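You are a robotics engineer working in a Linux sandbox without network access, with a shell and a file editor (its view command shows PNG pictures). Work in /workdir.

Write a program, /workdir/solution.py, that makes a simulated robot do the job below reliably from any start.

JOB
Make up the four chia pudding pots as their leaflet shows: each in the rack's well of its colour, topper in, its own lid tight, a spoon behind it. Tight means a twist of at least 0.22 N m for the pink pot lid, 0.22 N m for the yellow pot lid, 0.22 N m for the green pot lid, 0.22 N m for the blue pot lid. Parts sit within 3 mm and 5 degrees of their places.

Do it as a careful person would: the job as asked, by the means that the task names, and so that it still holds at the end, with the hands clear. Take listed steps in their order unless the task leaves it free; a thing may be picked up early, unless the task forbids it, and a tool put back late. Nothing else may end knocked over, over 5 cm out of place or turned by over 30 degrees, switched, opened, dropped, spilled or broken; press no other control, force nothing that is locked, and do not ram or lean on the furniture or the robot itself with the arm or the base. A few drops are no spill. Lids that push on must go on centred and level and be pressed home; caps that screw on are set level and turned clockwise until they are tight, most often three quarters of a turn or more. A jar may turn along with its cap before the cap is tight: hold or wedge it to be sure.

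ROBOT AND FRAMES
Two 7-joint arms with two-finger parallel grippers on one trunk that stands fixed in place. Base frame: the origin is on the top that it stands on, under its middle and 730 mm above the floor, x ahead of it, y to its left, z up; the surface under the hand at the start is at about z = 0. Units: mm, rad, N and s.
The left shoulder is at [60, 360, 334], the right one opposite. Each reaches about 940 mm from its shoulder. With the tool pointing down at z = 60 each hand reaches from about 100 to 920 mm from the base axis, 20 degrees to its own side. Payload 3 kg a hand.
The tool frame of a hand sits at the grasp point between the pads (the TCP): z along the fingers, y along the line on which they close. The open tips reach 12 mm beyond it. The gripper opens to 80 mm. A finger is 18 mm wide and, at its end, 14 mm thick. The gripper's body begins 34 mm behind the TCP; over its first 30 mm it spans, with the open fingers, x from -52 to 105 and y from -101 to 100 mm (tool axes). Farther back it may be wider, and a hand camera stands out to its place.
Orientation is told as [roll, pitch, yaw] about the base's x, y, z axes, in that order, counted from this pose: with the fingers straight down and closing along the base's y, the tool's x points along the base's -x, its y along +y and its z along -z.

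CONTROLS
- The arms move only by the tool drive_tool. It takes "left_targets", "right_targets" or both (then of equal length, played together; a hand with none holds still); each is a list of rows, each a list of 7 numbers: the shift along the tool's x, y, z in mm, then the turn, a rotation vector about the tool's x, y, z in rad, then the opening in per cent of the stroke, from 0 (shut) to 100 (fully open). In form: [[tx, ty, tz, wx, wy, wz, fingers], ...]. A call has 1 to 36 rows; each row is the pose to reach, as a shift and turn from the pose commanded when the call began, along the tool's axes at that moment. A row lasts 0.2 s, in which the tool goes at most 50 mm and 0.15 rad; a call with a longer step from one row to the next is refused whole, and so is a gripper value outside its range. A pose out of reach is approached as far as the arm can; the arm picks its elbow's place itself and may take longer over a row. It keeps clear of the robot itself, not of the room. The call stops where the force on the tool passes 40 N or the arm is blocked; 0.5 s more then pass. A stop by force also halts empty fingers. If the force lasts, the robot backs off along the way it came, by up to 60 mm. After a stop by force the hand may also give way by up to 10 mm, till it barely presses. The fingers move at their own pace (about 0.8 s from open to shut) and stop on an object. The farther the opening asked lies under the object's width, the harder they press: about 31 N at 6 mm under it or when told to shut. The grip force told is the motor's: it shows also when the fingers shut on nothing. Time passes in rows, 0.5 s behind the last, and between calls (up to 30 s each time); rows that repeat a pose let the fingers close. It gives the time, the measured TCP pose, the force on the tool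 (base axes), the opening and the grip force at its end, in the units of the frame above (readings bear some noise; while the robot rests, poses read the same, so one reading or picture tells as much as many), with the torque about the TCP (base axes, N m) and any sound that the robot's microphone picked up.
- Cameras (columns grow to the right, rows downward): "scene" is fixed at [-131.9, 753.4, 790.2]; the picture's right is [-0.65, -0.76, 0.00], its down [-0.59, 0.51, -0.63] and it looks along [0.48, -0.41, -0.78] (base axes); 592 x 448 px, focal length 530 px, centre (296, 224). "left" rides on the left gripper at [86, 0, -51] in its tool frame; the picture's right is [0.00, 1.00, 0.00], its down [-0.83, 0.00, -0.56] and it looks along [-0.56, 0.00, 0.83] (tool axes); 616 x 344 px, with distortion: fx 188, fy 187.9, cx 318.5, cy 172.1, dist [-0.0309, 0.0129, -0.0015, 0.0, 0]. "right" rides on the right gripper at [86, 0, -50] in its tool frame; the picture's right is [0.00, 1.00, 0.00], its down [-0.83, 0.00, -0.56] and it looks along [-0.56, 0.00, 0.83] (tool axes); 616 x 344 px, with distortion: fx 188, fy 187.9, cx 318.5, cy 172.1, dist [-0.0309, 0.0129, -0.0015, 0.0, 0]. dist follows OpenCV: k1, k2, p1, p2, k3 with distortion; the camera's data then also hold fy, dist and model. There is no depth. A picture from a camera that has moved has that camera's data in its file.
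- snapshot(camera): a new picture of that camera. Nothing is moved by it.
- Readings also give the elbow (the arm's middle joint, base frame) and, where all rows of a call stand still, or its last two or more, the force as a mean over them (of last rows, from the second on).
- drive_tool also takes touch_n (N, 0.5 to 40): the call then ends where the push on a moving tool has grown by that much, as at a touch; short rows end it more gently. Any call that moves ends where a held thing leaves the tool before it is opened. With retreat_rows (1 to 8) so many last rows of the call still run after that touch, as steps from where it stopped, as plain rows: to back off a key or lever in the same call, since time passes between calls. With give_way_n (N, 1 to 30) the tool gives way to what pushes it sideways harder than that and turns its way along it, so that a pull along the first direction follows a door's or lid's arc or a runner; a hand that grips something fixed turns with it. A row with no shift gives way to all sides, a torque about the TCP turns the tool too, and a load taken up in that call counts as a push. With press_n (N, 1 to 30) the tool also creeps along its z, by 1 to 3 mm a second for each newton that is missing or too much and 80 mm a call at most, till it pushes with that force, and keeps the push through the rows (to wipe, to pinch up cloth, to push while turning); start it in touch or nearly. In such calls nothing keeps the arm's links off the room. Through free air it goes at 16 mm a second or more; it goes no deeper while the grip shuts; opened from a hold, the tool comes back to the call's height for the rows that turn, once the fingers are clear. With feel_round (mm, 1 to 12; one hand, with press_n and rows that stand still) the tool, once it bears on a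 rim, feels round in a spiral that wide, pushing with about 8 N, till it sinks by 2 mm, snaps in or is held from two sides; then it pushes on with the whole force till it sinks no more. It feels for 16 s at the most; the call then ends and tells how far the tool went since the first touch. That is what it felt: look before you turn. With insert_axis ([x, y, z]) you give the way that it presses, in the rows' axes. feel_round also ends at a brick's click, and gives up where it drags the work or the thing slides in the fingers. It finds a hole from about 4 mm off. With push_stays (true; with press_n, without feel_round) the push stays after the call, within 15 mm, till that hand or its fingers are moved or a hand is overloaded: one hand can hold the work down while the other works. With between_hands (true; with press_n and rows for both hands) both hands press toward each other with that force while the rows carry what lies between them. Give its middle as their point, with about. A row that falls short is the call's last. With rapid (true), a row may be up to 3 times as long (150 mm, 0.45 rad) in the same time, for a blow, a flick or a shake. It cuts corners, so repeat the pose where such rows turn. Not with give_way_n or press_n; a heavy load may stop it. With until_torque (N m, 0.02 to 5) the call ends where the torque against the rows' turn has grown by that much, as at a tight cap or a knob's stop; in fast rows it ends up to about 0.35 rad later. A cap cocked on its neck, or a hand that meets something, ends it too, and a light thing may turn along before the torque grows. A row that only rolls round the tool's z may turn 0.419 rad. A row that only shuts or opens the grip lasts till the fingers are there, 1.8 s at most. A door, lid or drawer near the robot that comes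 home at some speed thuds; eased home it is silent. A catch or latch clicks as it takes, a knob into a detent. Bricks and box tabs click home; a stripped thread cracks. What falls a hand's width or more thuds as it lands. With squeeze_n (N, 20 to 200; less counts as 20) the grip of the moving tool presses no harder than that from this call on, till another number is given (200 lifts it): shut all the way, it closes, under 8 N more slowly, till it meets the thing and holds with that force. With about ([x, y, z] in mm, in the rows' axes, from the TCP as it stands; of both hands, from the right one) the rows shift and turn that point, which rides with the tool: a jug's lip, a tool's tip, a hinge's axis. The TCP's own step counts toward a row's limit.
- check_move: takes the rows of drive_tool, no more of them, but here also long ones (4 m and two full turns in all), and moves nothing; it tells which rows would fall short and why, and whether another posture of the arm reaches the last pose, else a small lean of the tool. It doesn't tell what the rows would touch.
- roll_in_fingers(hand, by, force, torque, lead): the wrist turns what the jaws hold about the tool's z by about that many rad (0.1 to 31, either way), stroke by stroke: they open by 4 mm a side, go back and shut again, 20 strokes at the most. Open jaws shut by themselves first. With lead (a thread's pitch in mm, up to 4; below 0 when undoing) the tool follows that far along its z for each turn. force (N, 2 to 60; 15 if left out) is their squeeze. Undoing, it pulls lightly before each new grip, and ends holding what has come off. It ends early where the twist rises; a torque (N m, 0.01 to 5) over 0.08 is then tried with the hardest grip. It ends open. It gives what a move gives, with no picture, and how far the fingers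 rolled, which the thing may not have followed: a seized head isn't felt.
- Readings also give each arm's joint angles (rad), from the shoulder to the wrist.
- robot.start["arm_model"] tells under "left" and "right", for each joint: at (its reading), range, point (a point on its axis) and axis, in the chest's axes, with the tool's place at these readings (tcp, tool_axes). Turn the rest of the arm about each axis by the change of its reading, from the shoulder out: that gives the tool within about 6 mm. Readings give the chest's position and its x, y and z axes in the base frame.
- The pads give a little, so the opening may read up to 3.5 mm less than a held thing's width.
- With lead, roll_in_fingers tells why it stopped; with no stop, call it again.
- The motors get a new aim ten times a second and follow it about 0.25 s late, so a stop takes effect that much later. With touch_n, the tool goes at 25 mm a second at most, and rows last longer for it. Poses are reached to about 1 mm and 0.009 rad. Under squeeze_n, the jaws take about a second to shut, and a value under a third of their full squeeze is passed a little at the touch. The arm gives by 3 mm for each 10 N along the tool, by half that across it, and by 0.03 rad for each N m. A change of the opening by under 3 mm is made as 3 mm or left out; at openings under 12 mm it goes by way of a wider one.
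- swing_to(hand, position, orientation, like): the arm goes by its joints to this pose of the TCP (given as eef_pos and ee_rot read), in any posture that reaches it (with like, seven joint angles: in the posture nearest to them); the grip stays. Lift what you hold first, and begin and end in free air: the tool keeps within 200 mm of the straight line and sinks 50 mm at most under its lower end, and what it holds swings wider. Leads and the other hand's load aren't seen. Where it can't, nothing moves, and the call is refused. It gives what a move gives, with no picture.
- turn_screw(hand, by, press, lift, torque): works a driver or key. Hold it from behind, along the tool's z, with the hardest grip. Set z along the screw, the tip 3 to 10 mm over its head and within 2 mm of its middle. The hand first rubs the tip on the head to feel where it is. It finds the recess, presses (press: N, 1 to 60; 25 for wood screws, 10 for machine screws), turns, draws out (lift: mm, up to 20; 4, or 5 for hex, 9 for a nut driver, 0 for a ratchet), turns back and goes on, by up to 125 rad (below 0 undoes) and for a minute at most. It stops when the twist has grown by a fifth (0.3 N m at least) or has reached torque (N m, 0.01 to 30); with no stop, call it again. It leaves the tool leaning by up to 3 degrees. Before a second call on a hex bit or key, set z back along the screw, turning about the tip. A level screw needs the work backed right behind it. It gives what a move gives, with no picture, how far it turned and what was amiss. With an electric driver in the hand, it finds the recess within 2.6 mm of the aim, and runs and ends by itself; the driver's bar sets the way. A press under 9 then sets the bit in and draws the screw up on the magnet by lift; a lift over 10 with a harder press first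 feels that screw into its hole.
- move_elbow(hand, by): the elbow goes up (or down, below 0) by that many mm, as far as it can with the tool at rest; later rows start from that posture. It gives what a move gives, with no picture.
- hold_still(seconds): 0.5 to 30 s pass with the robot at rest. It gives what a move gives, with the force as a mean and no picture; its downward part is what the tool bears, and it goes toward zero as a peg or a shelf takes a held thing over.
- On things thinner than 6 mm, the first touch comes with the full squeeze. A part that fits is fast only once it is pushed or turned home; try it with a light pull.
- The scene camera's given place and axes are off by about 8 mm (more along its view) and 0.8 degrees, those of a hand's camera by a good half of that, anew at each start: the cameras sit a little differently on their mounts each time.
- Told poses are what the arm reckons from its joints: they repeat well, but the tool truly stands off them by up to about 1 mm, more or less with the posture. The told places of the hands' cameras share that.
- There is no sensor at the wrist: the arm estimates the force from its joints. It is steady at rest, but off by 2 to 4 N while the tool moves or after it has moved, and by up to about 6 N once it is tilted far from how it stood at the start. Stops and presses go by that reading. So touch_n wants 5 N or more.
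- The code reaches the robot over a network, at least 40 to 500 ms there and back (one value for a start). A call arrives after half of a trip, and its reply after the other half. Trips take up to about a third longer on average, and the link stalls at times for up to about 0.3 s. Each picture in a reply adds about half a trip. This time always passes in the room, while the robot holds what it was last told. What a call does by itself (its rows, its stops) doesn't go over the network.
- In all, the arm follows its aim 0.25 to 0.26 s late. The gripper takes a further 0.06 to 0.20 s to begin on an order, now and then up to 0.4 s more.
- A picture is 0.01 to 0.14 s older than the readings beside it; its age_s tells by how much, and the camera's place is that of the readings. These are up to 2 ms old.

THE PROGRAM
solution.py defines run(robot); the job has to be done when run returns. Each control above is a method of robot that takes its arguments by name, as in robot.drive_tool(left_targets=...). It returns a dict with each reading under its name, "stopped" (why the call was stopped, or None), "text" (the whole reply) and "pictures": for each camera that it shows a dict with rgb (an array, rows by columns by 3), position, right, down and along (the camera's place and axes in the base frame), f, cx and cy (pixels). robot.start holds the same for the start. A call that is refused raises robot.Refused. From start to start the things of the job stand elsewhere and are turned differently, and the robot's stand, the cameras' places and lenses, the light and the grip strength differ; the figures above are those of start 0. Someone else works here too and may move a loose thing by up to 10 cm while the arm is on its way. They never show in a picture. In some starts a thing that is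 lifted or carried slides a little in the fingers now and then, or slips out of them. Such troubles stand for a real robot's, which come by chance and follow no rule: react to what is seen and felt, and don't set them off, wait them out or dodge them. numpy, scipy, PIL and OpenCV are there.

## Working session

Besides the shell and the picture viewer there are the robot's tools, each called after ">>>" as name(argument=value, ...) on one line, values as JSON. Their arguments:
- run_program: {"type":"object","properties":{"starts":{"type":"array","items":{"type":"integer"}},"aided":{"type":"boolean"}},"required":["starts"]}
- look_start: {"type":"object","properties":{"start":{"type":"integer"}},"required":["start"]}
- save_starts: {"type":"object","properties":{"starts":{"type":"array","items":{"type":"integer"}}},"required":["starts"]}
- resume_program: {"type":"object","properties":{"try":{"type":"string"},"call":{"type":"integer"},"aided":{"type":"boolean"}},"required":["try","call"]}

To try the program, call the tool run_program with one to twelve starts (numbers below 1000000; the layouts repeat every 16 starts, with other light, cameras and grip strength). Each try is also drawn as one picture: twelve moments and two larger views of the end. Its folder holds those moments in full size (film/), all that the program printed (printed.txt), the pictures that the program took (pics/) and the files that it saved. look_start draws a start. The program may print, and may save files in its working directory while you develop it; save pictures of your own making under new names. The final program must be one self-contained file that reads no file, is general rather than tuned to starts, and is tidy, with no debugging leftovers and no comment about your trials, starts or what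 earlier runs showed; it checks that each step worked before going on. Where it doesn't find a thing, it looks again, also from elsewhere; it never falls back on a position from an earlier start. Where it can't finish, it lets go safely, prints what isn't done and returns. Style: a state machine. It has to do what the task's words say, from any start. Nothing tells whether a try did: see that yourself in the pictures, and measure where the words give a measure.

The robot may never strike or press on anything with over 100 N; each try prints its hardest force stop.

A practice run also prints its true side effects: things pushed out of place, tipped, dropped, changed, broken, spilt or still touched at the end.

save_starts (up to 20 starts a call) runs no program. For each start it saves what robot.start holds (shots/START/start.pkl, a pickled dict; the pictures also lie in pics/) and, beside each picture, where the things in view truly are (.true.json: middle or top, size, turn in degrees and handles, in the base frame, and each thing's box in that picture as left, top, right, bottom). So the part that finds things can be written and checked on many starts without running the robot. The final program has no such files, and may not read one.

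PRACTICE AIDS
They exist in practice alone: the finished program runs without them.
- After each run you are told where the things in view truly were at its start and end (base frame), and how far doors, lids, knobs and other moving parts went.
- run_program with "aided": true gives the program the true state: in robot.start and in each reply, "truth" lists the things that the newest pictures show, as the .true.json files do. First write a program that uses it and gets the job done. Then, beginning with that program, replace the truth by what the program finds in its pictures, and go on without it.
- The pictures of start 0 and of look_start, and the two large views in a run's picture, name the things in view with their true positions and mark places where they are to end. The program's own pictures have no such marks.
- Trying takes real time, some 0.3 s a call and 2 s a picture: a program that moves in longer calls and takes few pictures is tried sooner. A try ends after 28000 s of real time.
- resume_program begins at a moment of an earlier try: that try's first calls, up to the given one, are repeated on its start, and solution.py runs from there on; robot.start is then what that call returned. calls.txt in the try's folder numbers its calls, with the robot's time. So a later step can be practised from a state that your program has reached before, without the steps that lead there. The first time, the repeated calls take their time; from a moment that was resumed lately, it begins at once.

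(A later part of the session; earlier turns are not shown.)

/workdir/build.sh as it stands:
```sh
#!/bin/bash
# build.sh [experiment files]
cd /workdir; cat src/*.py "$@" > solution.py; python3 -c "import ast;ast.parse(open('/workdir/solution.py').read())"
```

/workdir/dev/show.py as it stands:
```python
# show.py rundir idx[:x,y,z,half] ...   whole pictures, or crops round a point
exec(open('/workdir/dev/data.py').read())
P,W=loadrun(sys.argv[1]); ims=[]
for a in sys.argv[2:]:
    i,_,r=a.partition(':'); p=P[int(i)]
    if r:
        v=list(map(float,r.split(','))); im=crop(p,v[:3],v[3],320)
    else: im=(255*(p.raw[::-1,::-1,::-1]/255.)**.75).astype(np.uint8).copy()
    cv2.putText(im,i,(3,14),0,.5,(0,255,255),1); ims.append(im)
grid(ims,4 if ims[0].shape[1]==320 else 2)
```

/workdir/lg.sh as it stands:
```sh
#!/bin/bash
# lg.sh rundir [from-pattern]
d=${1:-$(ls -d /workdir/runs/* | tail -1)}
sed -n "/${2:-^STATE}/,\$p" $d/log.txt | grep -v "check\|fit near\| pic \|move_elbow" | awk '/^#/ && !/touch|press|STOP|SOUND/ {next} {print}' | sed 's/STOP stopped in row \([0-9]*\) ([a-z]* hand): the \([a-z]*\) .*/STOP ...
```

>>> resume_program(try="042_start1015", call=269)

```text
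start 1015: the program ran to its end; ended at 653 s after 37 calls; force stops 0; side effects: none; picture: runs/046_start1015/film.png
truly, at the start (base frame, mm): white pot rack middle [273.0, 100.0, 20.0], turned -90.0 degrees; pink pudding pot middle [271.0, -204.0, 39.0], turned -111.0 degrees; strawberry topper middle [89.0, -203.0, 13.0], turned -65.0 degrees; bamboo spoon middle [421.0, 191.0, 20.0], turned 87.0 degrees; yellow pudding pot middle [407.0, 286.0, 39.0], turned -120.0 degrees; granola topper middle [72.0, 212.0, 13.0], turned -61.0 degrees; bamboo spoon middle [419.0, 145.0, 20.0], turned 87.0 degrees; green pudding pot middle [306.0, 407.0, 39.0], turned -61.0 degrees; strawberry topper middle [165.0, 243.0, 13.0], turned -76.0 degrees; bamboo spoon middle [416.0, 99.0, 20.0], turned 87.0 degrees; blue pudding pot middle [436.0, -60.0, 39.0], turned -120.0 degrees; granola topper middle [313.0, -120.0, 13.0], turned -86.0 degrees; bamboo spoon middle [414.0, 53.0, 20.0], turned 87.0 degrees; pink pot lid middle [180.0, 381.0, 14.0], turned -90.0 degrees; yellow pot lid middle [106.0, -8.0, 14.0], turned -90.0 degrees; green pot lid middle [473.0, -194.0, 14.0], turned -71.0 degrees
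truly, at the end (base frame, mm): white pot rack middle [273.0, 100.0, 20.0], turned -90.0 degrees; pink pudding pot middle [258.0, 229.0, 45.0], turned 159.0 degrees; strawberry topper middle [259.0, 56.0, 84.0], turned -76.0 degrees; bamboo spoon middle [421.0, 191.0, 20.0], turned 87.0 degrees; yellow pudding pot middle [259.0, 142.0, 45.0], turned -161.0 degrees; granola topper middle [259.0, -30.0, 84.0], turned -61.0 degrees; bamboo spoon middle [419.0, 145.0, 20.0], turned 87.0 degrees; green pudding pot middle [258.0, 56.0, 45.0], turned -131.0 degrees; strawberry topper middle [258.0, 229.0, 84.0], turned -66.0 degrees; bamboo spoon middle [416.0, 99.0, 20.0], turned 87.0 degrees; blue pudding pot middle [259.0, -30.0, 45.0], turned -110.0 degrees; granola topper middle [259.0, 142.0, 84.0], turned -86.0 degrees; bamboo spoon middle [414.0, 53.0, 20.0], turned 87.0 degrees; pink pot lid middle [373.0, 368.0, 14.0], turned 171.0 degrees; yellow pot lid middle [259.0, 142.0, 91.0], turned -140.0 degrees; green pot lid middle [473.0, -194.0, 14.0], turned -71.0 degrees
```

```bash
cd /workdir; ./lg.sh runs/046_start1015 | head -50
```

```text
STATE 269
== fetch pink lid on
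   approach left [179.8 380.7   0. ] cost 32 yaw 10 lean 55
   fit pink lid [178.6 380.1   0. ] d [-1.2 -0.6  0. ] tilt 0.0 sup 0.88 n 100
#275 l16 t598 [178.1 380.8  50.8] [ 9.8 55. ] F [0.3 0.2 0. ] Mz -0.02 w80.0 touch_n=9
#276 l8 t600 [178.7 380.3  19.9] [10.3 55.1] F [ 0.  -0.8  1. ] Mz -0.03 w80.0 touch_n=7.0
== lay_down pink lid on
#282 l8 t614 [373.5 375.9  33.1] [-90.2  55.2] F [-0.7  0.2  0. ] Mz -0.03 w58.0 touch_n=7.0 STOP force
#283 l5 t615 [373.5 375.7  33. ] [-90.1  55.2] F [-1.3  0.7  1.8] Mz -0.10 w58.0 touch_n=7.0 STOP force
#284 l5 t616 [373.5 375.5  32.8] [-90.1  55.2] F [-1.2  0.8  0.9] Mz -0.07 w58.0 touch_n=7.0 STOP force
   fit pink lid [372.6 368.4   0. ] d [-0.3  0.8  0. ] tilt 0.0 sup 0.88 n 103
   fit pink lid [366.6 418.1   0. ] d [-0.3  2.5  0. ] tilt 0.0 sup 0.04 n 4
   fit pink lid [338.3 405.4   0. ] d [-0.6  1.8  0. ] tilt 0.0 sup 0.04 n 4
   fit pink lid [331.2 340.6   0. ] d [-1.7  1.   0. ] tilt 0.0 sup 0.14 n 5
   fit pink lid [415.  341.8   0. ] d [ 2.1 -1.7  0. ] tilt 0.0 sup 0.11 n 4
STATE 287
== fetch yellow lid on
   approach left [132.9  95.7   0. ] cost 7 yaw 330 lean 16
   fit yellow lid [131.5  96.5   0. ] d [-1.4  0.8  0. ] tilt 0.0 sup 0.97 n 111
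#294 l16 t636 [131.5  96.8  50.1] [-30.   16.1] F [-0.4 -0.6  0.1] Mz 0.05 w80.0 touch_n=9
#295 l8 t639 [131.7  96.4  19.7] [-30.   16.1] F [-0.3 -0.5  0.4] Mz -0.11 w80.0 touch_n=7.0
== insert yellow lid on
   fit yellow lid [257.1 141.2 142.1] d [-0.3 -0.2  0.1] tilt 0.7 sup 0.81 n 67
   fit yellow lid [257.1 141.1 141.4] d [-0.3 -0.3  4.4] tilt 0.7 sup 0.80 n 70
   fit yellow lid [257.2 141.1 141.6] d [-0.3 -0.3  9.6] tilt 0.6 sup 0.75 n 63
   fit yellow lid [257.5 140.7 126. ] d [ 0.  -0.7 -1. ] tilt 2.0 sup 0.18 n 24
   measure_load [-5.  -0.4 19.1] lean 16.2
   fit rack [272.7  99.7  -0.5] d [ 0.1  0.5 -0.5] tilt 0.0 sup 0.65 n 190
   aim [257.3 142.8  77.5]
#303 l8 t650 [258.6 142.5  97.1] [-49.7  15.9] F [-0.2  0.   1.8] Mz 0.05 w58.8 touch_n=7.0 STOP force
   short_of -0.1
   fit yellow lid [258.3 142.1  77.7] d [ 0.7 -0.6  0.7] tilt 0.5 sup 0.90 n 133
   look_at [258.3 142.1  77.7] tilt 0.5 sup 0.90
```

```bash
cd /workdir; ./build.sh exp/trace.py
```

```text
(no output)
```

>>> run_program(starts=[1019,1020,1021,1022,1023,1024,1025,1026,1027,1031])

```text
start 1019: the program ran to its end; ended at 1887 s after 840 calls; force stops 1, the hardest at 41 N; side effects: none; picture: runs/047_start1019/film.png
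truly, at the start (base frame, mm): white pot rack middle [323.0, 50.0, 20.0], turned -90.0 degrees; pink pudding pot middle [399.0, -268.0, 39.0], turned -103.0 degrees; strawberry topper middle [299.0, -242.0, 13.0], turned -85.0 degrees; bamboo spoon middle [452.0, 132.0, 20.0], turned 91.0 degrees; yellow pudding pot middle [482.0, 209.0, 39.0], turned -77.0 degrees; granola topper middle [214.0, 128.0, 13.0], turned -107.0 degrees; bamboo spoon middle [453.0, 86.0, 20.0], turned 91.0 degrees; green pudding pot middle [306.0, 354.0, 39.0], turned 125.0 degrees; strawberry topper middle [369.0, 268.0, 13.0], turned -77.0 degrees; bamboo spoon middle [454.0, 40.0, 20.0], turned 91.0 degrees; blue pudding pot middle [441.0, -111.0, 39.0], turned -83.0 degrees; granola topper middle [336.0, -167.0, 13.0], turned -87.0 degrees; bamboo spoon middle [454.0, -6.0, 20.0], turned 91.0 degrees; pink pot lid middle [180.0, 259.0, 14.0], turned 25.0 degrees; yellow pot lid middle [185.0, -93.0, 14.0], turned -70.0 degrees; green pot lid middle [482.0, -193.0, 14.0], turned -88.0 degrees
truly, at the end (base frame, mm): white pot rack middle [328.0, 47.0, 20.0], turned -91.0 degrees; pink pudding pot middle [316.0, 177.0, 45.0], turned 118.0 degrees; strawberry topper middle [312.0, 5.0, 84.0], turned 166.0 degrees; bamboo spoon middle [365.0, -83.0, 66.0], turned 89.0 degrees; yellow pudding pot middle [315.0, 91.0, 45.0], turned -131.0 degrees; granola topper middle [310.0, -82.0, 84.0], turned 149.0 degrees; bamboo spoon middle [372.0, 175.0, 66.0], turned 89.0 degrees; green pudding pot middle [312.0, 5.0, 45.0], turned -45.0 degrees; strawberry topper middle [316.0, 176.0, 84.0], turned -98.0 degrees; bamboo spoon middle [372.0, 88.0, 66.0], turned 88.0 degrees; blue pudding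 pot middle [311.0, -82.0, 45.0], turned -166.0 degrees; granola topper middle [315.0, 92.0, 84.0], turned -78.0 degrees; bamboo spoon middle [368.0, 3.0, 66.0], turned 89.0 degrees; pink pot lid middle [316.0, 177.0, 86.0], turned -132.0 degrees; yellow pot lid middle [315.0, 91.0, 86.0], turned 132.0 degrees; green pot lid middle [312.0, 5.0, 86.0], turned -143.0 degrees
topper in the green pot: the fingers closed to 0 mm instead of on the strawberry topper
spoon behind the green pot: the rack is not where it was
All four pots are made up.

start 1020: the program ran to its end; ended at 1950 s after 892 calls; force stops 0; side effects: none; picture: runs/047_start1020/film.png
truly, at the start (base frame, mm): white pot rack middle [336.0, 51.0, 20.0], turned -90.0 degrees; pink pudding pot middle [381.0, -257.0, 39.0], turned -86.0 degrees; bamboo spoon middle [471.0, 119.0, 20.0], turned 90.0 degrees; yellow pudding pot middle [483.0, 253.0, 39.0], turned -95.0 degrees; granola topper middle [184.0, 194.0, 13.0], turned -105.0 degrees; bamboo spoon middle [471.0, 73.0, 20.0], turned 90.0 degrees; green pudding pot middle [347.0, 352.0, 39.0], turned -102.0 degrees; strawberry topper middle [329.0, 271.0, 13.0], turned -79.0 degrees; bamboo spoon middle [471.0, 27.0, 20.0], turned 90.0 degrees; blue pudding pot middle [462.0, -135.0, 39.0], turned -97.0 degrees; granola topper middle [319.0, -165.0, 13.0], turned -95.0 degrees; bamboo spoon middle [471.0, -19.0, 20.0], turned 90.0 degrees; pink pot lid middle [193.0, 352.0, 14.0], turned -54.0 degrees; yellow pot lid middle [206.0, -96.0, 14.0], turned 174.0 degrees; green pot lid middle [504.0, -256.0, 14.0], turned -96.0 degrees; blue pot lid middle [522.0, 368.0, 14.0], turned -89.0 degrees
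truly, at the end (base frame, mm): white pot rack middle [336.0, 48.0, 20.0], turned -91.0 degrees; pink pudding pot middle [323.0, 177.0, 45.0], turned 179.0 degrees; strawberry topper middle [133.0, -224.0, 13.0], turned -61.0 degrees; bamboo spoon middle [378.0, 177.0, 66.0], turned 90.0 degrees; yellow pudding pot middle [321.0, 92.0, 45.0], turned -108.0 degrees; granola topper middle [320.0, -81.0, 84.0], turned -86.0 degrees; bamboo spoon middle [377.0, 90.0, 66.0], turned 89.0 degrees; green pudding pot middle [287.0, 405.0, 27.0], turned -124.0 degrees; strawberry topper middle [323.0, 177.0, 84.0], turned -100.0 degrees; bamboo spoon middle [471.0, 27.0, 20.0], turned 90.0 degrees; blue pudding pot middle [320.0, -80.0, 45.0], turned -137.0 degrees; granola topper middle [321.0, 93.0, 84.0], turned -154.0 degrees; bamboo spoon middle [375.0, -81.0, 66.0], turned 89.0 degrees; pink pot lid middle [323.0, 177.0, 86.0], turned -160.0 degrees; yellow pot lid middle [321.0, 92.0, 86.0], turned 15.0 degrees; green pot lid middle [504.0, -256.0, 14.0], turned -96.0 degrees
green pot in its well: the right arm was stopped on its way (stopped in row 4 (right hand): the held thing left the tool; the commanded pose is now the measured one)
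green pot in its well: the part has not been found
green pot in its well: the part has not been found
green pot in its well: the part has not been found
green pot in its well: the part has not been found
pink lid on: the fingers met something beside the pink lid
pink lid on: the fingers met something beside the pink lid
Not done: green pot in its well; topper in the green pot; green lid on; green lid tight; spoon behind the green pot; spoon facing the green pot

start 1021: the program ran to its end; ended at 1582 s after 710 calls; force stops 0; side effects: none; picture: runs/047_start1021/film.png
truly, at the start (base frame, mm): white pot rack middle [334.0, 347.0, 20.0], turned -90.0 degrees; pink pudding pot middle [330.0, 36.0, 39.0], turned -97.0 degrees; strawberry topper middle [119.0, 66.0, 13.0], turned -91.0 degrees; bamboo spoon middle [470.0, 419.0, 20.0], turned 90.0 degrees; yellow pudding pot middle [457.0, 559.0, 39.0], turned -106.0 degrees; bamboo spoon middle [470.0, 373.0, 20.0], turned 90.0 degrees; green pudding pot middle [365.0, 673.0, 39.0], turned -68.0 degrees; strawberry topper middle [363.0, 576.0, 13.0], turned 120.0 degrees; bamboo spoon middle [470.0, 327.0, 20.0], turned 90.0 degrees; blue pudding pot middle [488.0, 185.0, 39.0], turned -116.0 degrees; granola topper middle [397.0, 117.0, 13.0], turned -175.0 degrees; bamboo spoon middle [470.0, 281.0, 20.0], turned 90.0 degrees; pink pot lid middle [217.0, 541.0, 14.0], turned -28.0 degrees; yellow pot lid middle [185.0, 162.0, 14.0], turned -79.0 degrees; green pot lid middle [498.0, 11.0, 14.0], turned 98.0 degrees; blue pot lid middle [544.0, 618.0, 14.0], turned -95.0 degrees
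truly, at the end (base frame, mm): white pot rack middle [336.0, 347.0, 20.0], turned -90.0 degrees; pink pudding pot middle [322.0, 476.0, 45.0], turned -50.0 degrees; strawberry topper middle [322.0, 304.0, 84.0], turned -128.0 degrees; bamboo spoon middle [376.0, 390.0, 66.0], turned 90.0 degrees; yellow pudding pot middle [322.0, 390.0, 45.0], turned 74.0 degrees; granola topper middle [320.0, 218.0, 84.0], turned 111.0 degrees; bamboo spoon middle [377.0, 476.0, 66.0], turned 90.0 degrees; green pudding pot middle [321.0, 304.0, 45.0], turned -60.0 degrees; strawberry topper middle [321.0, 476.0, 84.0], turned 38.0 degrees; bamboo spoon middle [376.0, 304.0, 66.0], turned 90.0 degrees; blue pudding pot middle [320.0, 218.0, 45.0], turned -67.0 degrees; granola topper middle [322.0, 390.0, 84.0], turned 104.0 degrees; bamboo spoon middle [375.0, 218.0, 66.0], turned 90.0 degrees; pink pot lid middle [322.0, 476.0, 86.0], turned 133.0 degrees; yellow pot lid middle [322.0, 390.0, 86.0], turned 163.0 degrees; green pot lid middle [321.0, 304.0, 86.0], turned -91.0 degrees
topper in the green pot: the left arm was stopped on its way (stopped in row 4 (left hand): the held thing left the tool; the commanded pose is now the measured one)
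All four pots are made up.

start 1022: the program ran to its end; ended at 1540 s after 775 calls; force stops 0; side effects: none; picture: runs/047_start1022/film.png
truly, at the start (base frame, mm): white pot rack middle [323.0, 350.0, 20.0], turned -90.0 degrees; pink pudding pot middle [331.0, 32.0, 39.0], turned -91.0 degrees; bamboo spoon middle [456.0, 421.0, 20.0], turned 91.0 degrees; yellow pudding pot middle [464.0, 571.0, 39.0], turned -64.0 degrees; granola topper middle [180.0, 489.0, 13.0], turned -67.0 degrees; bamboo spoon middle [457.0, 375.0, 20.0], turned 91.0 degrees; green pudding pot middle [368.0, 661.0, 39.0], turned -68.0 degrees; strawberry topper middle [209.0, 572.0, 13.0], turned -88.0 degrees; bamboo spoon middle [458.0, 329.0, 20.0], turned 91.0 degrees; blue pudding pot middle [457.0, 195.0, 39.0], turned -102.0 degrees; granola topper middle [330.0, 110.0, 13.0], turned -73.0 degrees; bamboo spoon middle [458.0, 283.0, 20.0], turned 91.0 degrees; pink pot lid middle [141.0, 664.0, 14.0], turned -64.0 degrees; yellow pot lid middle [137.0, 177.0, 14.0], turned -104.0 degrees; green pot lid middle [524.0, 76.0, 14.0], turned -30.0 degrees; blue pot lid middle [486.0, 658.0, 14.0], turned -76.0 degrees
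truly, at the end (base frame, mm): white pot rack middle [325.0, 348.0, 20.0], turned -90.0 degrees; pink pudding pot middle [310.0, 477.0, 45.0], turned 175.0 degrees; strawberry topper middle [311.0, 477.0, 84.0], turned -75.0 degrees; bamboo spoon middle [365.0, 476.0, 66.0], turned 90.0 degrees; yellow pudding pot middle [310.0, 392.0, 45.0], turned 176.0 degrees; granola topper middle [309.0, 219.0, 84.0], turned 1.0 degrees; bamboo spoon middle [365.0, 305.0, 66.0], turned 90.0 degrees; green pudding pot middle [309.0, 306.0, 45.0], turned 134.0 degrees; strawberry topper middle [310.0, 307.0, 84.0], turned 115.0 degrees; bamboo spoon middle [365.0, 391.0, 66.0], turned 90.0 degrees; blue pudding pot middle [309.0, 219.0, 45.0], turned 76.0 degrees; granola topper middle [310.0, 392.0, 84.0], turned -73.0 degrees; bamboo spoon middle [365.0, 218.0, 66.0], turned 90.0 degrees; pink pot lid middle [310.0, 477.0, 86.0], turned 76.0 degrees; yellow pot lid middle [310.0, 392.0, 86.0], turned -150.0 degrees; green pot lid middle [309.0, 306.0, 86.0], turned -144.0 degrees
spoon behind the pink pot: the rack is not where it was
All four pots are made up.

start 1023: the program ran to its end; ended at 1620 s after 740 calls; force stops 2, the hardest at 40 N; side effects: none; picture: runs/047_start1023/film.png
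truly, at the start (base frame, mm): white pot rack middle [300.0, 50.0, 20.0], turned -89.0 degrees; pink pudding pot middle [325.0, -255.0, 39.0], turned -90.0 degrees; bamboo spoon middle [463.0, 152.0, 20.0], turned 77.0 degrees; yellow pudding pot middle [415.0, 266.0, 39.0], turned -102.0 degrees; bamboo spoon middle [453.0, 107.0, 20.0], turned 77.0 degrees; green pudding pot middle [324.0, 363.0, 39.0], turned -69.0 degrees; strawberry topper middle [327.0, 276.0, 13.0], turned -109.0 degrees; bamboo spoon middle [442.0, 62.0, 20.0], turned 77.0 degrees; blue pudding pot middle [443.0, -121.0, 39.0], turned -94.0 degrees; granola topper middle [343.0, -172.0, 13.0], turned 108.0 degrees; bamboo spoon middle [432.0, 17.0, 20.0], turned 77.0 degrees; pink pot lid middle [220.0, 345.0, 14.0], turned -96.0 degrees; green pot lid middle [505.0, -279.0, 14.0], turned -67.0 degrees; blue pot lid middle [550.0, 367.0, 14.0], turned -108.0 degrees; third window handle middle [779.0, 256.0, 547.0], turned to 0.0 degrees (shut 0.0, open 90.0); silver pole middle [413.0, -360.0, 80.0], turned -90.0 degrees
truly, at the end (base frame, mm): white pot rack middle [302.0, 52.0, 20.0], turned -89.0 degrees; pink pudding pot middle [286.0, 181.0, 45.0], turned 37.0 degrees; strawberry topper middle [289.0, 9.0, 84.0], turned -56.0 degrees; bamboo spoon middle [345.0, -75.0, 66.0], turned 91.0 degrees; yellow pudding pot middle [286.0, 96.0, 45.0], turned 168.0 degrees; granola topper middle [290.0, -78.0, 84.0], turned 166.0 degrees; bamboo spoon middle [344.0, 10.0, 66.0], turned 91.0 degrees; green pudding pot middle [288.0, 9.0, 45.0], turned 155.0 degrees; strawberry topper middle [286.0, 180.0, 84.0], turned 88.0 degrees; bamboo spoon middle [342.0, 96.0, 66.0], turned 91.0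 degrees; blue pudding pot middle [289.0, -78.0, 45.0], turned 86.0 degrees; granola topper middle [286.0, 96.0, 84.0], turned 57.0 degrees; bamboo spoon middle [341.0, 182.0, 66.0], turned 91.0 degrees; pink pot lid middle [286.0, 181.0, 86.0], turned -67.0 degrees; yellow pot lid middle [286.0, 96.0, 86.0], turned 46.0 degrees; green pot lid middle [288.0, 9.0, 86.0], turned -159.0 degrees
truly, parts that move: third window handle turns from 0 (shut) to 90 (open) degrees: 0 at the start, 0 to 0 on the way, 0 at the end
All four pots are made up.

start 1024: the program ran to its end; ended at 1691 s after 708 calls; force stops 0; side effects: none; picture: runs/047_start1024/film.png
truly, at the start (base frame, mm): white pot rack middle [323.0, 250.0, 20.0], turned -90.0 degrees; pink pudding pot middle [370.0, -64.0, 39.0], turned -104.0 degrees; strawberry topper middle [281.0, -59.0, 13.0], turned 85.0 degrees; bamboo spoon middle [470.0, 319.0, 20.0], turned 90.0 degrees; yellow pudding pot middle [441.0, 415.0, 39.0], turned -78.0 degrees; granola topper middle [213.0, 480.0, 13.0], turned -117.0 degrees; bamboo spoon middle [470.0, 273.0, 20.0], turned 90.0 degrees; green pudding pot middle [310.0, 547.0, 39.0], turned 106.0 degrees; strawberry topper middle [345.0, 470.0, 13.0], turned -93.0 degrees; bamboo spoon middle [471.0, 227.0, 20.0], turned 90.0 degrees; blue pudding pot middle [429.0, 97.0, 39.0], turned -107.0 degrees; granola topper middle [323.0, 11.0, 13.0], turned -89.0 degrees; bamboo spoon middle [471.0, 181.0, 20.0], turned 90.0 degrees; pink pot lid middle [100.0, 505.0, 14.0], turned -139.0 degrees; yellow pot lid middle [153.0, 148.0, 14.0], turned -113.0 degrees; green pot lid middle [506.0, -87.0, 14.0], turned 72.0 degrees
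truly, at the end (base frame, mm): white pot rack middle [325.0, 246.0, 20.0], turned -90.0 degrees; pink pudding pot middle [295.0, -49.0, 27.0], turned -60.0 degrees; strawberry topper middle [245.0, -14.0, 13.0], turned 80.0 degrees; bamboo spoon middle [366.0, 288.0, 66.0], turned 90.0 degrees; yellow pudding pot middle [311.0, 289.0, 45.0], turned 149.0 degrees; granola topper middle [310.0, 289.0, 84.0], turned 64.0 degrees; bamboo spoon middle [366.0, 202.0, 66.0], turned 90.0 degrees; green pudding pot middle [311.0, 203.0, 45.0], turned -49.0 degrees; strawberry topper middle [311.0, 203.0, 84.0], turned 104.0 degrees; bamboo spoon middle [366.0, 117.0, 66.0], turned 90.0 degrees; blue pudding pot middle [311.0, 116.0, 45.0], turned 180.0 degrees; granola topper middle [311.0, 116.0, 84.0], turned -89.0 degrees; bamboo spoon middle [471.0, 181.0, 20.0], turned 90.0 degrees; pink pot lid middle [100.0, 505.0, 14.0], turned -139.0 degrees; yellow pot lid middle [311.0, 289.0, 86.0], turned 61.0 degrees; green pot lid middle [311.0, 203.0, 86.0], turned -128.0 degrees
pink pot in its well: the right arm was stopped on its way (stopped in row 4 (right hand): the held thing left the tool; the commanded pose is now the measured one)
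pink pot in its well: the part has not been found
pink pot in its well: the part has not been found
pink pot in its well: the part has not been found
pink pot in its well: the part has not been found
Not done: pink pot in its well; topper in the pink pot; pink lid on; pink lid tight; spoon behind the pink pot; spoon facing the pink pot

start 1025: the program ran to its end; ended at 1521 s after 660 calls; force stops 0; side effects: none; picture: runs/047_start1025/film.png
truly, at the start (base frame, mm): white pot rack middle [334.0, 148.0, 20.0], turned -90.0 degrees; pink pudding pot middle [390.0, -167.0, 39.0], turned -106.0 degrees; bamboo spoon middle [466.0, 183.0, 20.0], turned 89.0 degrees; yellow pudding pot middle [449.0, 327.0, 39.0], turned -119.0 degrees; granola topper middle [195.0, 371.0, 13.0], turned -103.0 degrees; bamboo spoon middle [465.0, 137.0, 20.0], turned 89.0 degrees; green pudding pot middle [376.0, 461.0, 39.0], turned -89.0 degrees; strawberry topper middle [227.0, 295.0, 13.0], turned -85.0 degrees; bamboo spoon middle [464.0, 91.0, 20.0], turned 89.0 degrees; blue pudding pot middle [478.0, -68.0, 39.0], turned -109.0 degrees; granola topper middle [347.0, -84.0, 13.0], turned -162.0 degrees; bamboo spoon middle [463.0, 45.0, 20.0], turned 89.0 degrees; pink pot lid middle [198.0, 465.0, 14.0], turned -78.0 degrees; yellow pot lid middle [240.0, -107.0, 14.0], turned -66.0 degrees; green pot lid middle [470.0, -173.0, 14.0], turned 0.0 degrees; blue pot lid middle [553.0, 466.0, 14.0], turned -102.0 degrees
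truly, at the end (base frame, mm): white pot rack middle [342.0, 151.0, 20.0], turned -92.0 degrees; pink pudding pot middle [331.0, 281.0, 45.0], turned 81.0 degrees; strawberry topper middle [326.0, 109.0, 84.0], turned 139.0 degrees; bamboo spoon middle [387.0, 278.0, 66.0], turned 88.0 degrees; yellow pudding pot middle [329.0, 194.0, 45.0], turned 95.0 degrees; granola topper middle [323.0, 22.0, 84.0], turned 157.0 degrees; bamboo spoon middle [384.0, 192.0, 66.0], turned 88.0 degrees; green pudding pot middle [325.0, 109.0, 45.0], turned 148.0 degrees; strawberry topper middle [331.0, 281.0, 84.0], turned -137.0 degrees; bamboo spoon middle [378.0, 20.0, 66.0], turned 88.0 degrees; blue pudding pot middle [323.0, 22.0, 45.0], turned 159.0 degrees; granola topper middle [329.0, 195.0, 84.0], turned 107.0 degrees; bamboo spoon middle [381.0, 106.0, 66.0], turned 89.0 degrees; pink pot lid middle [331.0, 281.0, 86.0], turned 42.0 degrees; yellow pot lid middle [329.0, 194.0, 86.0], turned 17.0 degrees; green pot lid middle [325.0, 109.0, 86.0], turned -111.0 degrees
All four pots are made up.

start 1026: the program ran to its end; ended at 2013 s after 919 calls; force stops 0; side effects: none; picture: runs/047_start1026/film.png
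truly, at the start (base frame, mm): white pot rack middle [272.0, 51.0, 20.0], turned -89.0 degrees; pink pudding pot middle [300.0, -273.0, 39.0], turned -83.0 degrees; strawberry topper middle [81.0, -221.0, 13.0], turned -115.0 degrees; bamboo spoon middle [421.0, 119.0, 20.0], turned 90.0 degrees; yellow pudding pot middle [399.0, 185.0, 39.0], turned -94.0 degrees; granola topper middle [50.0, 153.0, 13.0], turned -94.0 degrees; bamboo spoon middle [421.0, 73.0, 20.0], turned 90.0 degrees; green pudding pot middle [270.0, 363.0, 39.0], turned -152.0 degrees; strawberry topper middle [151.0, 137.0, 13.0], turned -80.0 degrees; bamboo spoon middle [421.0, 27.0, 20.0], turned 90.0 degrees; blue pudding pot middle [436.0, -142.0, 39.0], turned -96.0 degrees; granola topper middle [345.0, -196.0, 13.0], turned -92.0 degrees; bamboo spoon middle [421.0, -19.0, 20.0], turned 90.0 degrees; pink pot lid middle [161.0, 250.0, 14.0], turned -168.0 degrees; yellow pot lid middle [199.0, -205.0, 14.0], turned -123.0 degrees; green pot lid middle [458.0, -279.0, 14.0], turned -88.0 degrees
truly, at the end (base frame, mm): white pot rack middle [274.0, 53.0, 20.0], turned -88.0 degrees; pink pudding pot middle [256.0, 182.0, 45.0], turned 146.0 degrees; strawberry topper middle [257.0, 181.0, 84.0], turned 149.0 degrees; bamboo spoon middle [311.0, 182.0, 66.0], turned 91.0 degrees; yellow pudding pot middle [259.0, 96.0, 45.0], turned -162.0 degrees; granola topper middle [264.0, -77.0, 84.0], turned 159.0 degrees; bamboo spoon middle [314.0, 97.0, 66.0], turned 91.0 degrees; green pudding pot middle [260.0, 8.0, 45.0], turned 63.0 degrees; strawberry topper middle [260.0, 8.0, 84.0], turned -87.0 degrees; bamboo spoon middle [316.0, 10.0, 66.0], turned 91.0 degrees; blue pudding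 pot middle [263.0, -77.0, 45.0], turned 137.0 degrees; granola topper middle [259.0, 96.0, 84.0], turned -101.0 degrees; bamboo spoon middle [321.0, -77.0, 66.0], turned 92.0 degrees; pink pot lid middle [256.0, 182.0, 86.0], turned 53.0 degrees; yellow pot lid middle [259.0, 96.0, 86.0], turned 13.0 degrees; green pot lid middle [260.0, 8.0, 86.0], turned 119.0 degrees
spoon behind the blue pot: the rack is not where it was
All four pots are made up.

start 1027: the program ran to its end; ended at 1531 s after 709 calls; force stops 0; side effects: none; picture: runs/047_start1027/film.png
truly, at the start (base frame, mm): white pot rack middle [323.0, 150.0, 20.0], turned -90.0 degrees; pink pudding pot middle [320.0, -150.0, 39.0], turned -79.0 degrees; strawberry topper middle [115.0, -89.0, 13.0], turned -64.0 degrees; bamboo spoon middle [457.0, 176.0, 20.0], turned 89.0 degrees; yellow pudding pot middle [478.0, 306.0, 39.0], turned -102.0 degrees; granola topper middle [164.0, 242.0, 13.0], turned -110.0 degrees; bamboo spoon middle [457.0, 130.0, 20.0], turned 89.0 degrees; green pudding pot middle [326.0, 476.0, 39.0], turned 101.0 degrees; strawberry topper middle [201.0, 332.0, 13.0], turned -74.0 degrees; bamboo spoon middle [456.0, 84.0, 20.0], turned 89.0 degrees; blue pudding pot middle [460.0, -53.0, 39.0], turned -94.0 degrees; granola topper middle [384.0, -67.0, 13.0], turned -101.0 degrees; bamboo spoon middle [456.0, 38.0, 20.0], turned 89.0 degrees; pink pot lid middle [193.0, 431.0, 14.0], turned -27.0 degrees; yellow pot lid middle [230.0, -90.0, 14.0], turned -54.0 degrees; green pot lid middle [515.0, -184.0, 14.0], turned -111.0 degrees
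truly, at the end (base frame, mm): white pot rack middle [325.0, 147.0, 20.0], turned -90.0 degrees; pink pudding pot middle [311.0, 277.0, 45.0], turned 136.0 degrees; strawberry topper middle [310.0, 104.0, 84.0], turned -85.0 degrees; bamboo spoon middle [366.0, 276.0, 66.0], turned 90.0 degrees; yellow pudding pot middle [310.0, 190.0, 45.0], turned -36.0 degrees; granola topper middle [310.0, 17.0, 84.0], turned -129.0 degrees; bamboo spoon middle [365.0, 17.0, 66.0], turned 91.0 degrees; green pudding pot middle [310.0, 104.0, 45.0], turned -31.0 degrees; strawberry topper middle [311.0, 277.0, 84.0], turned -118.0 degrees; bamboo spoon middle [365.0, 104.0, 66.0], turned 90.0 degrees; blue pudding pot middle [310.0, 18.0, 45.0], turned 176.0 degrees; granola topper middle [310.0, 190.0, 84.0], turned -115.0 degrees; bamboo spoon middle [366.0, 189.0, 66.0], turned 90.0 degrees; pink pot lid middle [311.0, 277.0, 86.0], turned -178.0 degrees; yellow pot lid middle [310.0, 190.0, 86.0], turned 104.0 degrees; green pot lid middle [310.0, 104.0, 86.0], turned 72.0 degrees
All four pots are made up.

start 1031: the program ran to its end; ended at 1999 s after 928 calls; force stops 0; side effects: none; picture: runs/047_start1031/film.png
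truly, at the start (base frame, mm): white pot rack middle [273.0, 100.0, 20.0], turned -90.0 degrees; pink pudding pot middle [271.0, -204.0, 39.0], turned -111.0 degrees; strawberry topper middle [89.0, -203.0, 13.0], turned -65.0 degrees; bamboo spoon middle [421.0, 191.0, 20.0], turned 87.0 degrees; yellow pudding pot middle [407.0, 286.0, 39.0], turned -120.0 degrees; granola topper middle [72.0, 212.0, 13.0], turned -61.0 degrees; bamboo spoon middle [419.0, 145.0, 20.0], turned 87.0 degrees; green pudding pot middle [306.0, 407.0, 39.0], turned -61.0 degrees; strawberry topper middle [165.0, 243.0, 13.0], turned -76.0 degrees; bamboo spoon middle [416.0, 99.0, 20.0], turned 87.0 degrees; blue pudding pot middle [436.0, -60.0, 39.0], turned -120.0 degrees; granola topper middle [313.0, -120.0, 13.0], turned -86.0 degrees; bamboo spoon middle [414.0, 53.0, 20.0], turned 87.0 degrees; pink pot lid middle [180.0, 381.0, 14.0], turned -90.0 degrees; yellow pot lid middle [106.0, -8.0, 14.0], turned -90.0 degrees; green pot lid middle [473.0, -194.0, 14.0], turned -71.0 degrees
truly, at the end (base frame, mm): white pot rack middle [275.0, 93.0, 20.0], turned -90.0 degrees; pink pudding pot middle [262.0, 223.0, 45.0], turned 87.0 degrees; strawberry topper middle [260.0, 51.0, 84.0], turned -137.0 degrees; bamboo spoon middle [317.0, 221.0, 66.0], turned 89.0 degrees; yellow pudding pot middle [260.0, 136.0, 45.0], turned 152.0 degrees; granola topper middle [260.0, -36.0, 84.0], turned -122.0 degrees; bamboo spoon middle [316.0, 135.0, 66.0], turned 89.0 degrees; green pudding pot middle [260.0, 51.0, 45.0], turned 169.0 degrees; strawberry topper middle [261.0, 223.0, 84.0], turned -162.0 degrees; bamboo spoon middle [316.0, 50.0, 66.0], turned 90.0 degrees; blue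 pudding pot middle [260.0, -36.0, 45.0], turned 140.0 degrees; granola topper middle [259.0, 136.0, 84.0], turned -155.0 degrees; bamboo spoon middle [315.0, -37.0, 66.0], turned 90.0 degrees; pink pot lid middle [262.0, 223.0, 86.0], turned -50.0 degrees; yellow pot lid middle [260.0, 136.0, 86.0], turned 55.0 degrees; green pot lid middle [260.0, 51.0, 86.0], turned 143.0 degrees
Looking round: the fingers closed to 0 mm instead of on the strawberry topper
pink pot in its well: the right arm cannot go on
pink pot in its well: the part has not been found
All four pots are made up.
```

```bash
cd /workdir; for s in 1020 1024 1021; do echo == $s; grep -B5 -A4 "left the tool" runs/047_start$s/log.txt | grep -v "^!!" | head -10 | cut -c1-120; done; for s in 1019 1031; do echo == $s; grep -B8 "closed to 0" runs/047_start$s/log.txt | cut -c1-120; done; grep -B6 "cannot go on" runs/047_start1031/log.txt | cut -c1-130; grep -h "limit at 40" runs/047_*/log.txt | cut -c1-130
```

```text
== 1020
   fit green pot [345.4 350.8   0. ] d [ 0.1 -0.2  0. ] tilt 0.0 sup 0.91 n 62
#103 r4 t243 [339.6 344.1 156.9] [-130.2    7.8] F [-0.1 -0.8 -0.4] Mz 0.04 w72.6
#104 r16 t247 [345.8 350.5  93.5] [-130.2    7.8] F [-3.   0.1  0.4] Mz 0.01 w72.6 touch_n=9
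#105 r8 t249 [345.3 351.1  63.3] [-129.7    8.3] F [-0.7 -0.6  0.7] Mz 0.01 w72.6 touch_n=7.0
#106 r2 t251 [345.6 351.1  63.4] [-129.7    8.3] F [-0.6 -0.9  1.4] Mz 0.00 w53.0
#107 r4 t253 [339.2 344.3 157.6] [-130.2    8. ] F [-0.6 -0.4  1.2] Mz 0.09 w0.0 STOP stopped in row 4 (right hand): the
== release green pot in its well
#108 r2 t255 [339.4 344.1 157.5] [-130.2    8. ] F [-0.5  0.   0.3] Mz 0.08 w12.0
#109 r3 t256 [339.  344.6 202.8] [-130.3    8. ] F [-0.2 -0.1 -0.3] Mz -0.05 w12.0
== check green pot in its well
== 1024
   fit pink pot [370.9 -63.3   0. ] d [0.9 0.3 0. ] tilt 0.0 sup 0.94 n 58
#51 r4 t140 [385.3 -24.6 145.2] [70.  40.1] F [1.6 1.3 0.5] Mz -0.26 w72.0
#52 r16 t144 [370.8 -62.7  94.6] [70.  39.8] F [ 1.2  1.4 -1.4] Mz -0.06 w72.0 touch_n=9
#53 r8 t146 [371.3 -63.6  64.8] [70.  39.9] F [1.3 1.1 0.4] Mz -0.11 w72.0 touch_n=7.0
#54 r2 t149 [370.8 -63.4  65. ] [70.  40.3] F [ 1.5 -0.4  0.3] Mz -0.21 w53.1
#55 r4 t150 [385.  -24.2 144.4] [70.1 39.9] F [ 1.8  0.4 -0.8] Mz -0.16 w0.0 STOP stopped in row 4 (right hand): the hel
== release pink pot in its well
#56 r2 t152 [385.2 -24.1 144.6] [70.1 40. ] F [ 2.  -0.6 -0.4] Mz -0.33 w12.0
#57 r3 t153 [384.2 -24.5 189.7] [70.1 39.9] F [ 0.5 -0.1  1. ] Mz -0.27 w12.0
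== check pink pot in its well
== 1021
   fit strawberry topper [118.5  65.9   0. ] d [-0.3  0.6  0. ] tilt 0.0 sup 1.00 n 72
#179 l2 t414 [135.5  59.3 120.3] [-20.   15.7] F [-0.6 -0.4  1.1] Mz -0.01 w69.9
#180 l16 t418 [118.9  66.3  58.6] [-20.   16.2] F [ 1.1 -0.8  1.4] Mz 0.00 w69.9 touch_n=9
#181 l8 t421 [118.5  65.7  27.5] [-20.   16.2] F [ 0.4 -0.6  1.2] Mz -0.10 w69.9 touch_n=7.0
#182 l2 t422 [118.5  65.7  27.5] [-20.   16.2] F [ 0.4 -0.5  1.4] Mz -0.09 w50.2
#183 l4 t424 [134.6  60.8 120.5] [-20.   15.8] F [-0.2  0.   0.9] Mz -0.03 w29.4 STOP stopped in row 4 (left hand): the 
== release topper in the green pot
#184 l2 t425 [134.7  60.8 120.5] [-20.   15.8] F [-0.2  0.   1.1] Mz -0.06 w41.9
#185 l3 t427 [134.4  60.9 165.4] [-20.1  15.7] F [0.2 0.1 1. ] Mz -0.04 w41.9
== check topper in the green pot
== 1019
#180 move_elbow t414 [1.002, 0.503, 0.066, 2.047, 1.281, 0.586, 0.997] [176.2, 167.9, 570.9] None
   approach left [ 300.8 -240.8    0. ] cost 16 yaw 60 lean 40
#182 pic 30
   fit strawberry topper [ 298.8 -243.1    0. ] d [-1.9 -2.3  0. ] tilt 0.0 sup 1.00 n 72
#183 l2 t418 [ 319.3 -207.   107.9] [59.7 39.9] F [-0.1  0.3  0.5] Mz 0.03 w69.9
#184 l16 t422 [ 299.  -243.5   60.1] [60.1 39.9] F [-1.5  0.9 -0.9] Mz 0.34 w69.9 touch_n=9
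#185 l8 t424 [ 298.9 -242.9   28.4] [60.1 39.9] F [-1.   1.   0.3] Mz 0.19 w69.9 touch_n=7.0
#186 l2 t426 [ 298.9 -242.9   28.4] [60.1 39.9] F [-1.   1.   0.2] Mz 0.22 w0.0
!! topper in the green pot: the fingers closed to 0 mm instead of on the strawberry topper
== 1031
#73 move_elbow t201 [0.305, -0.101, 0.574, 2.876, 0.052, 1.051, -0.059] [81.9, 306.2, 655.0] None
   approach left [165.4 242.4   0. ] cost 19 yaw 310 lean 40
#75 pic 12
   fit strawberry topper [164.6 243.2   0. ] d [-0.8  0.8  0. ] tilt 0.0 sup 1.00 n 72
#76 l2 t205 [192.  210.9 108.3] [-50.   40.1] F [2.7 0.  0.6] Mz 0.18 w69.9
#77 l16 t208 [164.9 243.6  59.7] [-50.1  39.9] F [ 2.6 -1.   1.3] Mz -0.02 w69.9 touch_n=9
#78 l8 t211 [164.5 243.3  29. ] [-50.1  39.9] F [ 2.5  1.  -0.5] Mz 0.09 w69.9 touch_n=7.0
#79 l2 t212 [164.5 243.3  29. ] [-50.1  39.9] F [ 2.5  1.  -0.6] Mz 0.09 w0.0
!! Looking round: the fingers closed to 0 mm instead of on the strawberry topper
#156 check right hand would fall short: row 21 (row 21: the arm would meet the other arm; short by 17.0 mm and 0.0 rad; no clear p
#157 check right hand would fall short: row 26, 27 (row 26: the arm would meet the other arm; short by 19.0 mm and 0.0 rad; no cle
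#158 check right hand would fall short: row 21, 22 (row 21: the arm would meet the other arm; short by 19.0 mm and 0.017 rad; anot
#159 check right hand would fall short: row 25, 26 (row 25: the arm would meet the other arm; short by 29.0 mm and 0.0 rad; anothe
#161 r36 t413 [329.8 131.8 227.4] [35.9 15.2] F [-0.1 -2.2  4.2] Mz 0.04 w79.5
#162 r7 t415 [208.7 155.9 220.3] [40.  16.2] F [-0.7 -3.5  2.5] Mz 0.02 w79.5
!! pink pot in its well: the right arm cannot go on
#502 l7 t1076 [289.7 -75.8  65.2] [-1.8  0.4] F [-1.2 -0.2 -1.3] Mz -0.15 w53.5 press_n=29.0 until_torque=0.26 STOP stopped in row
#510 l7 t1088 [289.4 -76.6  65.4] [3.7 0.1] F [-1.7  1.2 -0.5] Mz 0.05 w53.8 press_n=29.0 until_torque=0.26 STOP stopped in row 7 
```

```bash
cd /workdir; for s in 1019 1022 1026; do echo == $s; grep -B22 "rack is not where" runs/047_start$s/log.txt | grep -v "fit spoon\|check" | cut -c1-120; done; grep -c look_past_load runs/047_*/log.txt | tr '\n' ' '
```

```text
== 1019
#680 r2 t1532 [373.1   6.3 104.5] [149.9 -53.9] F [ 2.2 -0.6 -1.5] Mz 0.02 w6.5
#681 r2 t1533 [371.4   5.9 104.3] [149.9 -53.9] F [ 2.4 -0.4 -0.9] Mz -0.10 w6.5
#682 r5 t1534 [371.9   5.6 100.7] [150.  -53.9] F [ 3.1 -0.9  1.2] Mz -0.01 w6.5 touch_n=5 STOP stopped in row 3 (right 
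   short_of 11.1
   short_of 11.1
#683 r2 t1535 [371.7   5.9 104.7] [150.  -53.9] F [ 3.5 -0.9 -0.9] Mz -0.04 w6.5
#684 r2 t1536 [370.9   4.1 104.7] [149.8 -53.9] F [ 3.5 -0.4 -0.3] Mz 0.02 w6.5
#685 r5 t1538 [371.    4.2 100.8] [149.9 -54. ] F [ 3.6 -1.2  0.8] Mz 0.03 w6.5 touch_n=5 STOP stopped in row 3 (right h
   short_of 11.2
   short_of 11.2
#686 r2 t1539 [370.9   4.2 104.7] [150.4 -54. ] F [ 3.6 -1.4 -2.2] Mz -0.07 w6.5
#687 r3 t1540 [370.6   3.8 149.9] [150.4 -54. ] F [ 0.9 -0.4 -2.3] Mz -0.04 w6.5
#689 r6 t1543 [303.   43.7 230.3] [150.4 -54. ] F [ 2.4 -2.4 -0.9] Mz -0.20 w6.5
#690 pic 76
   measure_load [48.1  1.  36.3] lean -54.0
   fit rack [280.3 133.5   0. ] d [-2.8 -5.9  0. ] tilt 0.0 sup 0.04 n 7
   fit rack [249.   89.7   0. ] d [3.9 0.2 0. ] tilt 0.0 sup 0.03 n 7
   fit rack [329.1  49.5   0. ] d [0. 0. 0.] tilt 0.0 sup 0.00 n 0
!! spoon behind the green pot: the rack is not where it was
== 1022
   short_of 7.9
#564 l3 t1067 [367.  476.9  96.2] [-150.3  -54.2] F [ 0.2 -0.9 -0.7] Mz -0.11 w6.8 touch_n=9 STOP stopped in row 2 (left
   short_of 7.8
#565 l2 t1068 [367.  477.2 100.3] [-150.3  -54.2] F [-0.6 -1.1 -0.8] Mz -0.15 w6.8
#566 l2 t1069 [368.6 478.6 103.2] [-149.8  -54.1] F [ 1.  -1.3 -1.2] Mz -0.21 w6.8
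#567 l5 t1071 [368.8 478.7  96.1] [-149.8  -53.9] F [-0.3  0.1 -0.2] Mz 0.08 w6.8 touch_n=5 STOP stopped in row 4 (left 
   short_of 7.6
#568 l3 t1072 [368.9 478.7  95.7] [-149.8  -54. ] F [-0.3 -0.7  0. ] Mz -0.01 w6.8 touch_n=9 STOP stopped in row 2 (left
   short_of 7.2
#569 l2 t1073 [369.  478.6  99.2] [-149.8  -54. ] F [ 1.2  0.  -0.6] Mz -0.09 w6.8
#570 l3 t1074 [369.  478.  144.5] [-149.8  -54. ] F [ 1.6  0.  -1.5] Mz -0.08 w6.8
#572 l6 t1077 [301.2 438.1 228.1] [-150.   -53.9] F [ 0.1  0.1 -1. ] Mz -0.08 w6.8
#573 move_elbow t1079 [2.405, 0.101, -2.803, 2.52, 0.12, 1.656, -3.082] [112.0, 370.2, 656.1] None
#574 pic 56
   measure_load [46.2 -0.4 35.6] lean -54.0
   fit rack [300.2 261.    0. ] d [-2.2 -1.7  0. ] tilt 0.0 sup 0.07 n 15
   fit rack [301.4 234.6   0. ] d [ 1.  -2.1  0. ] tilt 0.0 sup 0.07 n 15
   fit rack [321.4 345.3   0. ] d [-3.  -1.4  0. ] tilt 0.0 sup 0.79 n 34
!! spoon behind the pink pot: the rack is not where it was
== 1026
#772 r2 t1669 [319.  -71.7 104.6] [160.3 -53.6] F [-0.6 -0.3  0.6] Mz 0.04 w6.9
#773 r5 t1671 [319.6 -71.6  99.2] [160.3 -53.6] F [ 0.8 -1.1  2.2] Mz 0.21 w6.9 touch_n=5 STOP stopped in row 3 (right h
   short_of 10.0
   short_of 10.0
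#774 r2 t1672 [319.5 -71.9 102.9] [160.3 -53.7] F [ 0.3 -1.8 -0.3] Mz 0.02 w6.9
#775 r2 t1673 [321.4 -72.1 104. ] [159.8 -53.8] F [-0.8  0.3  0.7] Mz 0.03 w6.9
#776 r2 t1674 [321.5 -72.9 104.8] [159.8 -54.1] F [-0.7  0.6  0. ] Mz 0.02 w6.9
#777 r5 t1676 [321.1 -72.6  99.2] [160.  -54.2] F [ 0.7 -1.   0.8] Mz 0.13 w6.9 touch_n=5 STOP stopped in row 3 (right h
   short_of 10.0
   short_of 10.0
#778 r2 t1677 [321.4 -72.7 103.4] [160.1 -53.7] F [ 1.2 -1.5 -0.8] Mz 0.00 w6.9
#779 r3 t1678 [322.  -72.8 147.8] [160.1 -53.7] F [ 0.2 -2.2 -0.2] Mz -0.08 w6.9
#781 r6 t1681 [248.2 -44.5 230.5] [160.1 -53.7] F [ 0.1 -0.7  1.1] Mz 0.04 w6.9
#782 pic 81
   measure_load [47.7  1.2 36. ] lean -53.8
   fit rack [215.3 115.8   0. ] d [-1.8  1.8  0. ] tilt 0.0 sup 0.03 n 8
   fit rack [229.5 127.2   0. ] d [ 0.4 -6.8  0. ] tilt 0.0 sup 0.18 n 32
   fit rack [273.1  54.    0. ] d [0. 0. 0.] tilt 0.0 sup 0.00 n 0
!! spoon behind the blue pot: the rack is not where it was
runs/047_start1019/log.txt:1 runs/047_start1020/log.txt:1 runs/047_start1021/log.txt:0 runs/047_start1022/log.txt:0 runs/047_start1023/log.txt:1 runs/047_start1024/log.txt:0 runs/047_start1025/log.txt:1 runs/047_start1026/log.txt:1 runs/047_start1027/log.txt:0 runs/047_start1031/log.txt:1 
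```

```bash
cd /workdir; for s in 1019 1031; do echo == $s; grep -A60 "closed to 0" runs/047_start$s/log.txt | grep "pic\|fit straw" | head -9 | cut -c1-120; done; python3 dev/show.py runs/047_start1019 30:299,-243,15,70 31:299,-243,15,70;  cp v/a.png v/b.png; python3 dev/show.py runs/047_start1031 12:165,243,15,70 16:165,243,15,70; python3 -c "
import cv2,numpy as np; a=cv2.imread('v/a.png')[:,:640]; b=cv2.imread('v/b.png')[:,:640]; cv2.imwrite('v/a.png',np.hstack([b,a]))"; grep -h "approach" runs/04[27]*/log.txt | awk '{print $NF}' | sort -n | uniq -c | tr '\n' ' '
```

```text
== 1019
#196 pic 31
#200 pic 32
#207 pic 33
#210 pic 34
   fit strawberry topper [215.6 127.3   0. ] d [-0.4 -0.7  0. ] tilt 0.0 sup 0.93 n 267
   fit strawberry topper [ 221.1 -237.1    0. ] d [-0.9 -1.1  0. ] tilt 0.0 sup 0.77 n 167
#215 pic 35
#224 pic 36
== 1031
#87 pic 13
#91 pic 14
#98 pic 15
#101 pic 16
   fit strawberry topper [ 74.5 211.5   0. ] d [ 0.5 -0.5  0. ] tilt 0.0 sup 0.86 n 249
   fit strawberry topper [ 313.8 -119.1    0. ] d [-0.2 -1.1  0. ] tilt 0.0 sup 0.81 n 176
   fit strawberry topper [180.4 189.2   0. ] d [ 0.4 -0.8  0. ] tilt 0.0 sup 0.92 n 264
   fit strawberry topper [  91.7 -200.     0. ] d [-0.3  0.   0. ] tilt 0.0 sup 0.72 n 156
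   fit strawberry topper [ 313.8 -119.1    0. ] d [-0.2 -1.1  0. ] tilt 0.0 sup 0.81 n 176
     49 0      29 8      36 16      20 24      17 32      64 36      23 40      30 48       2 55 
```

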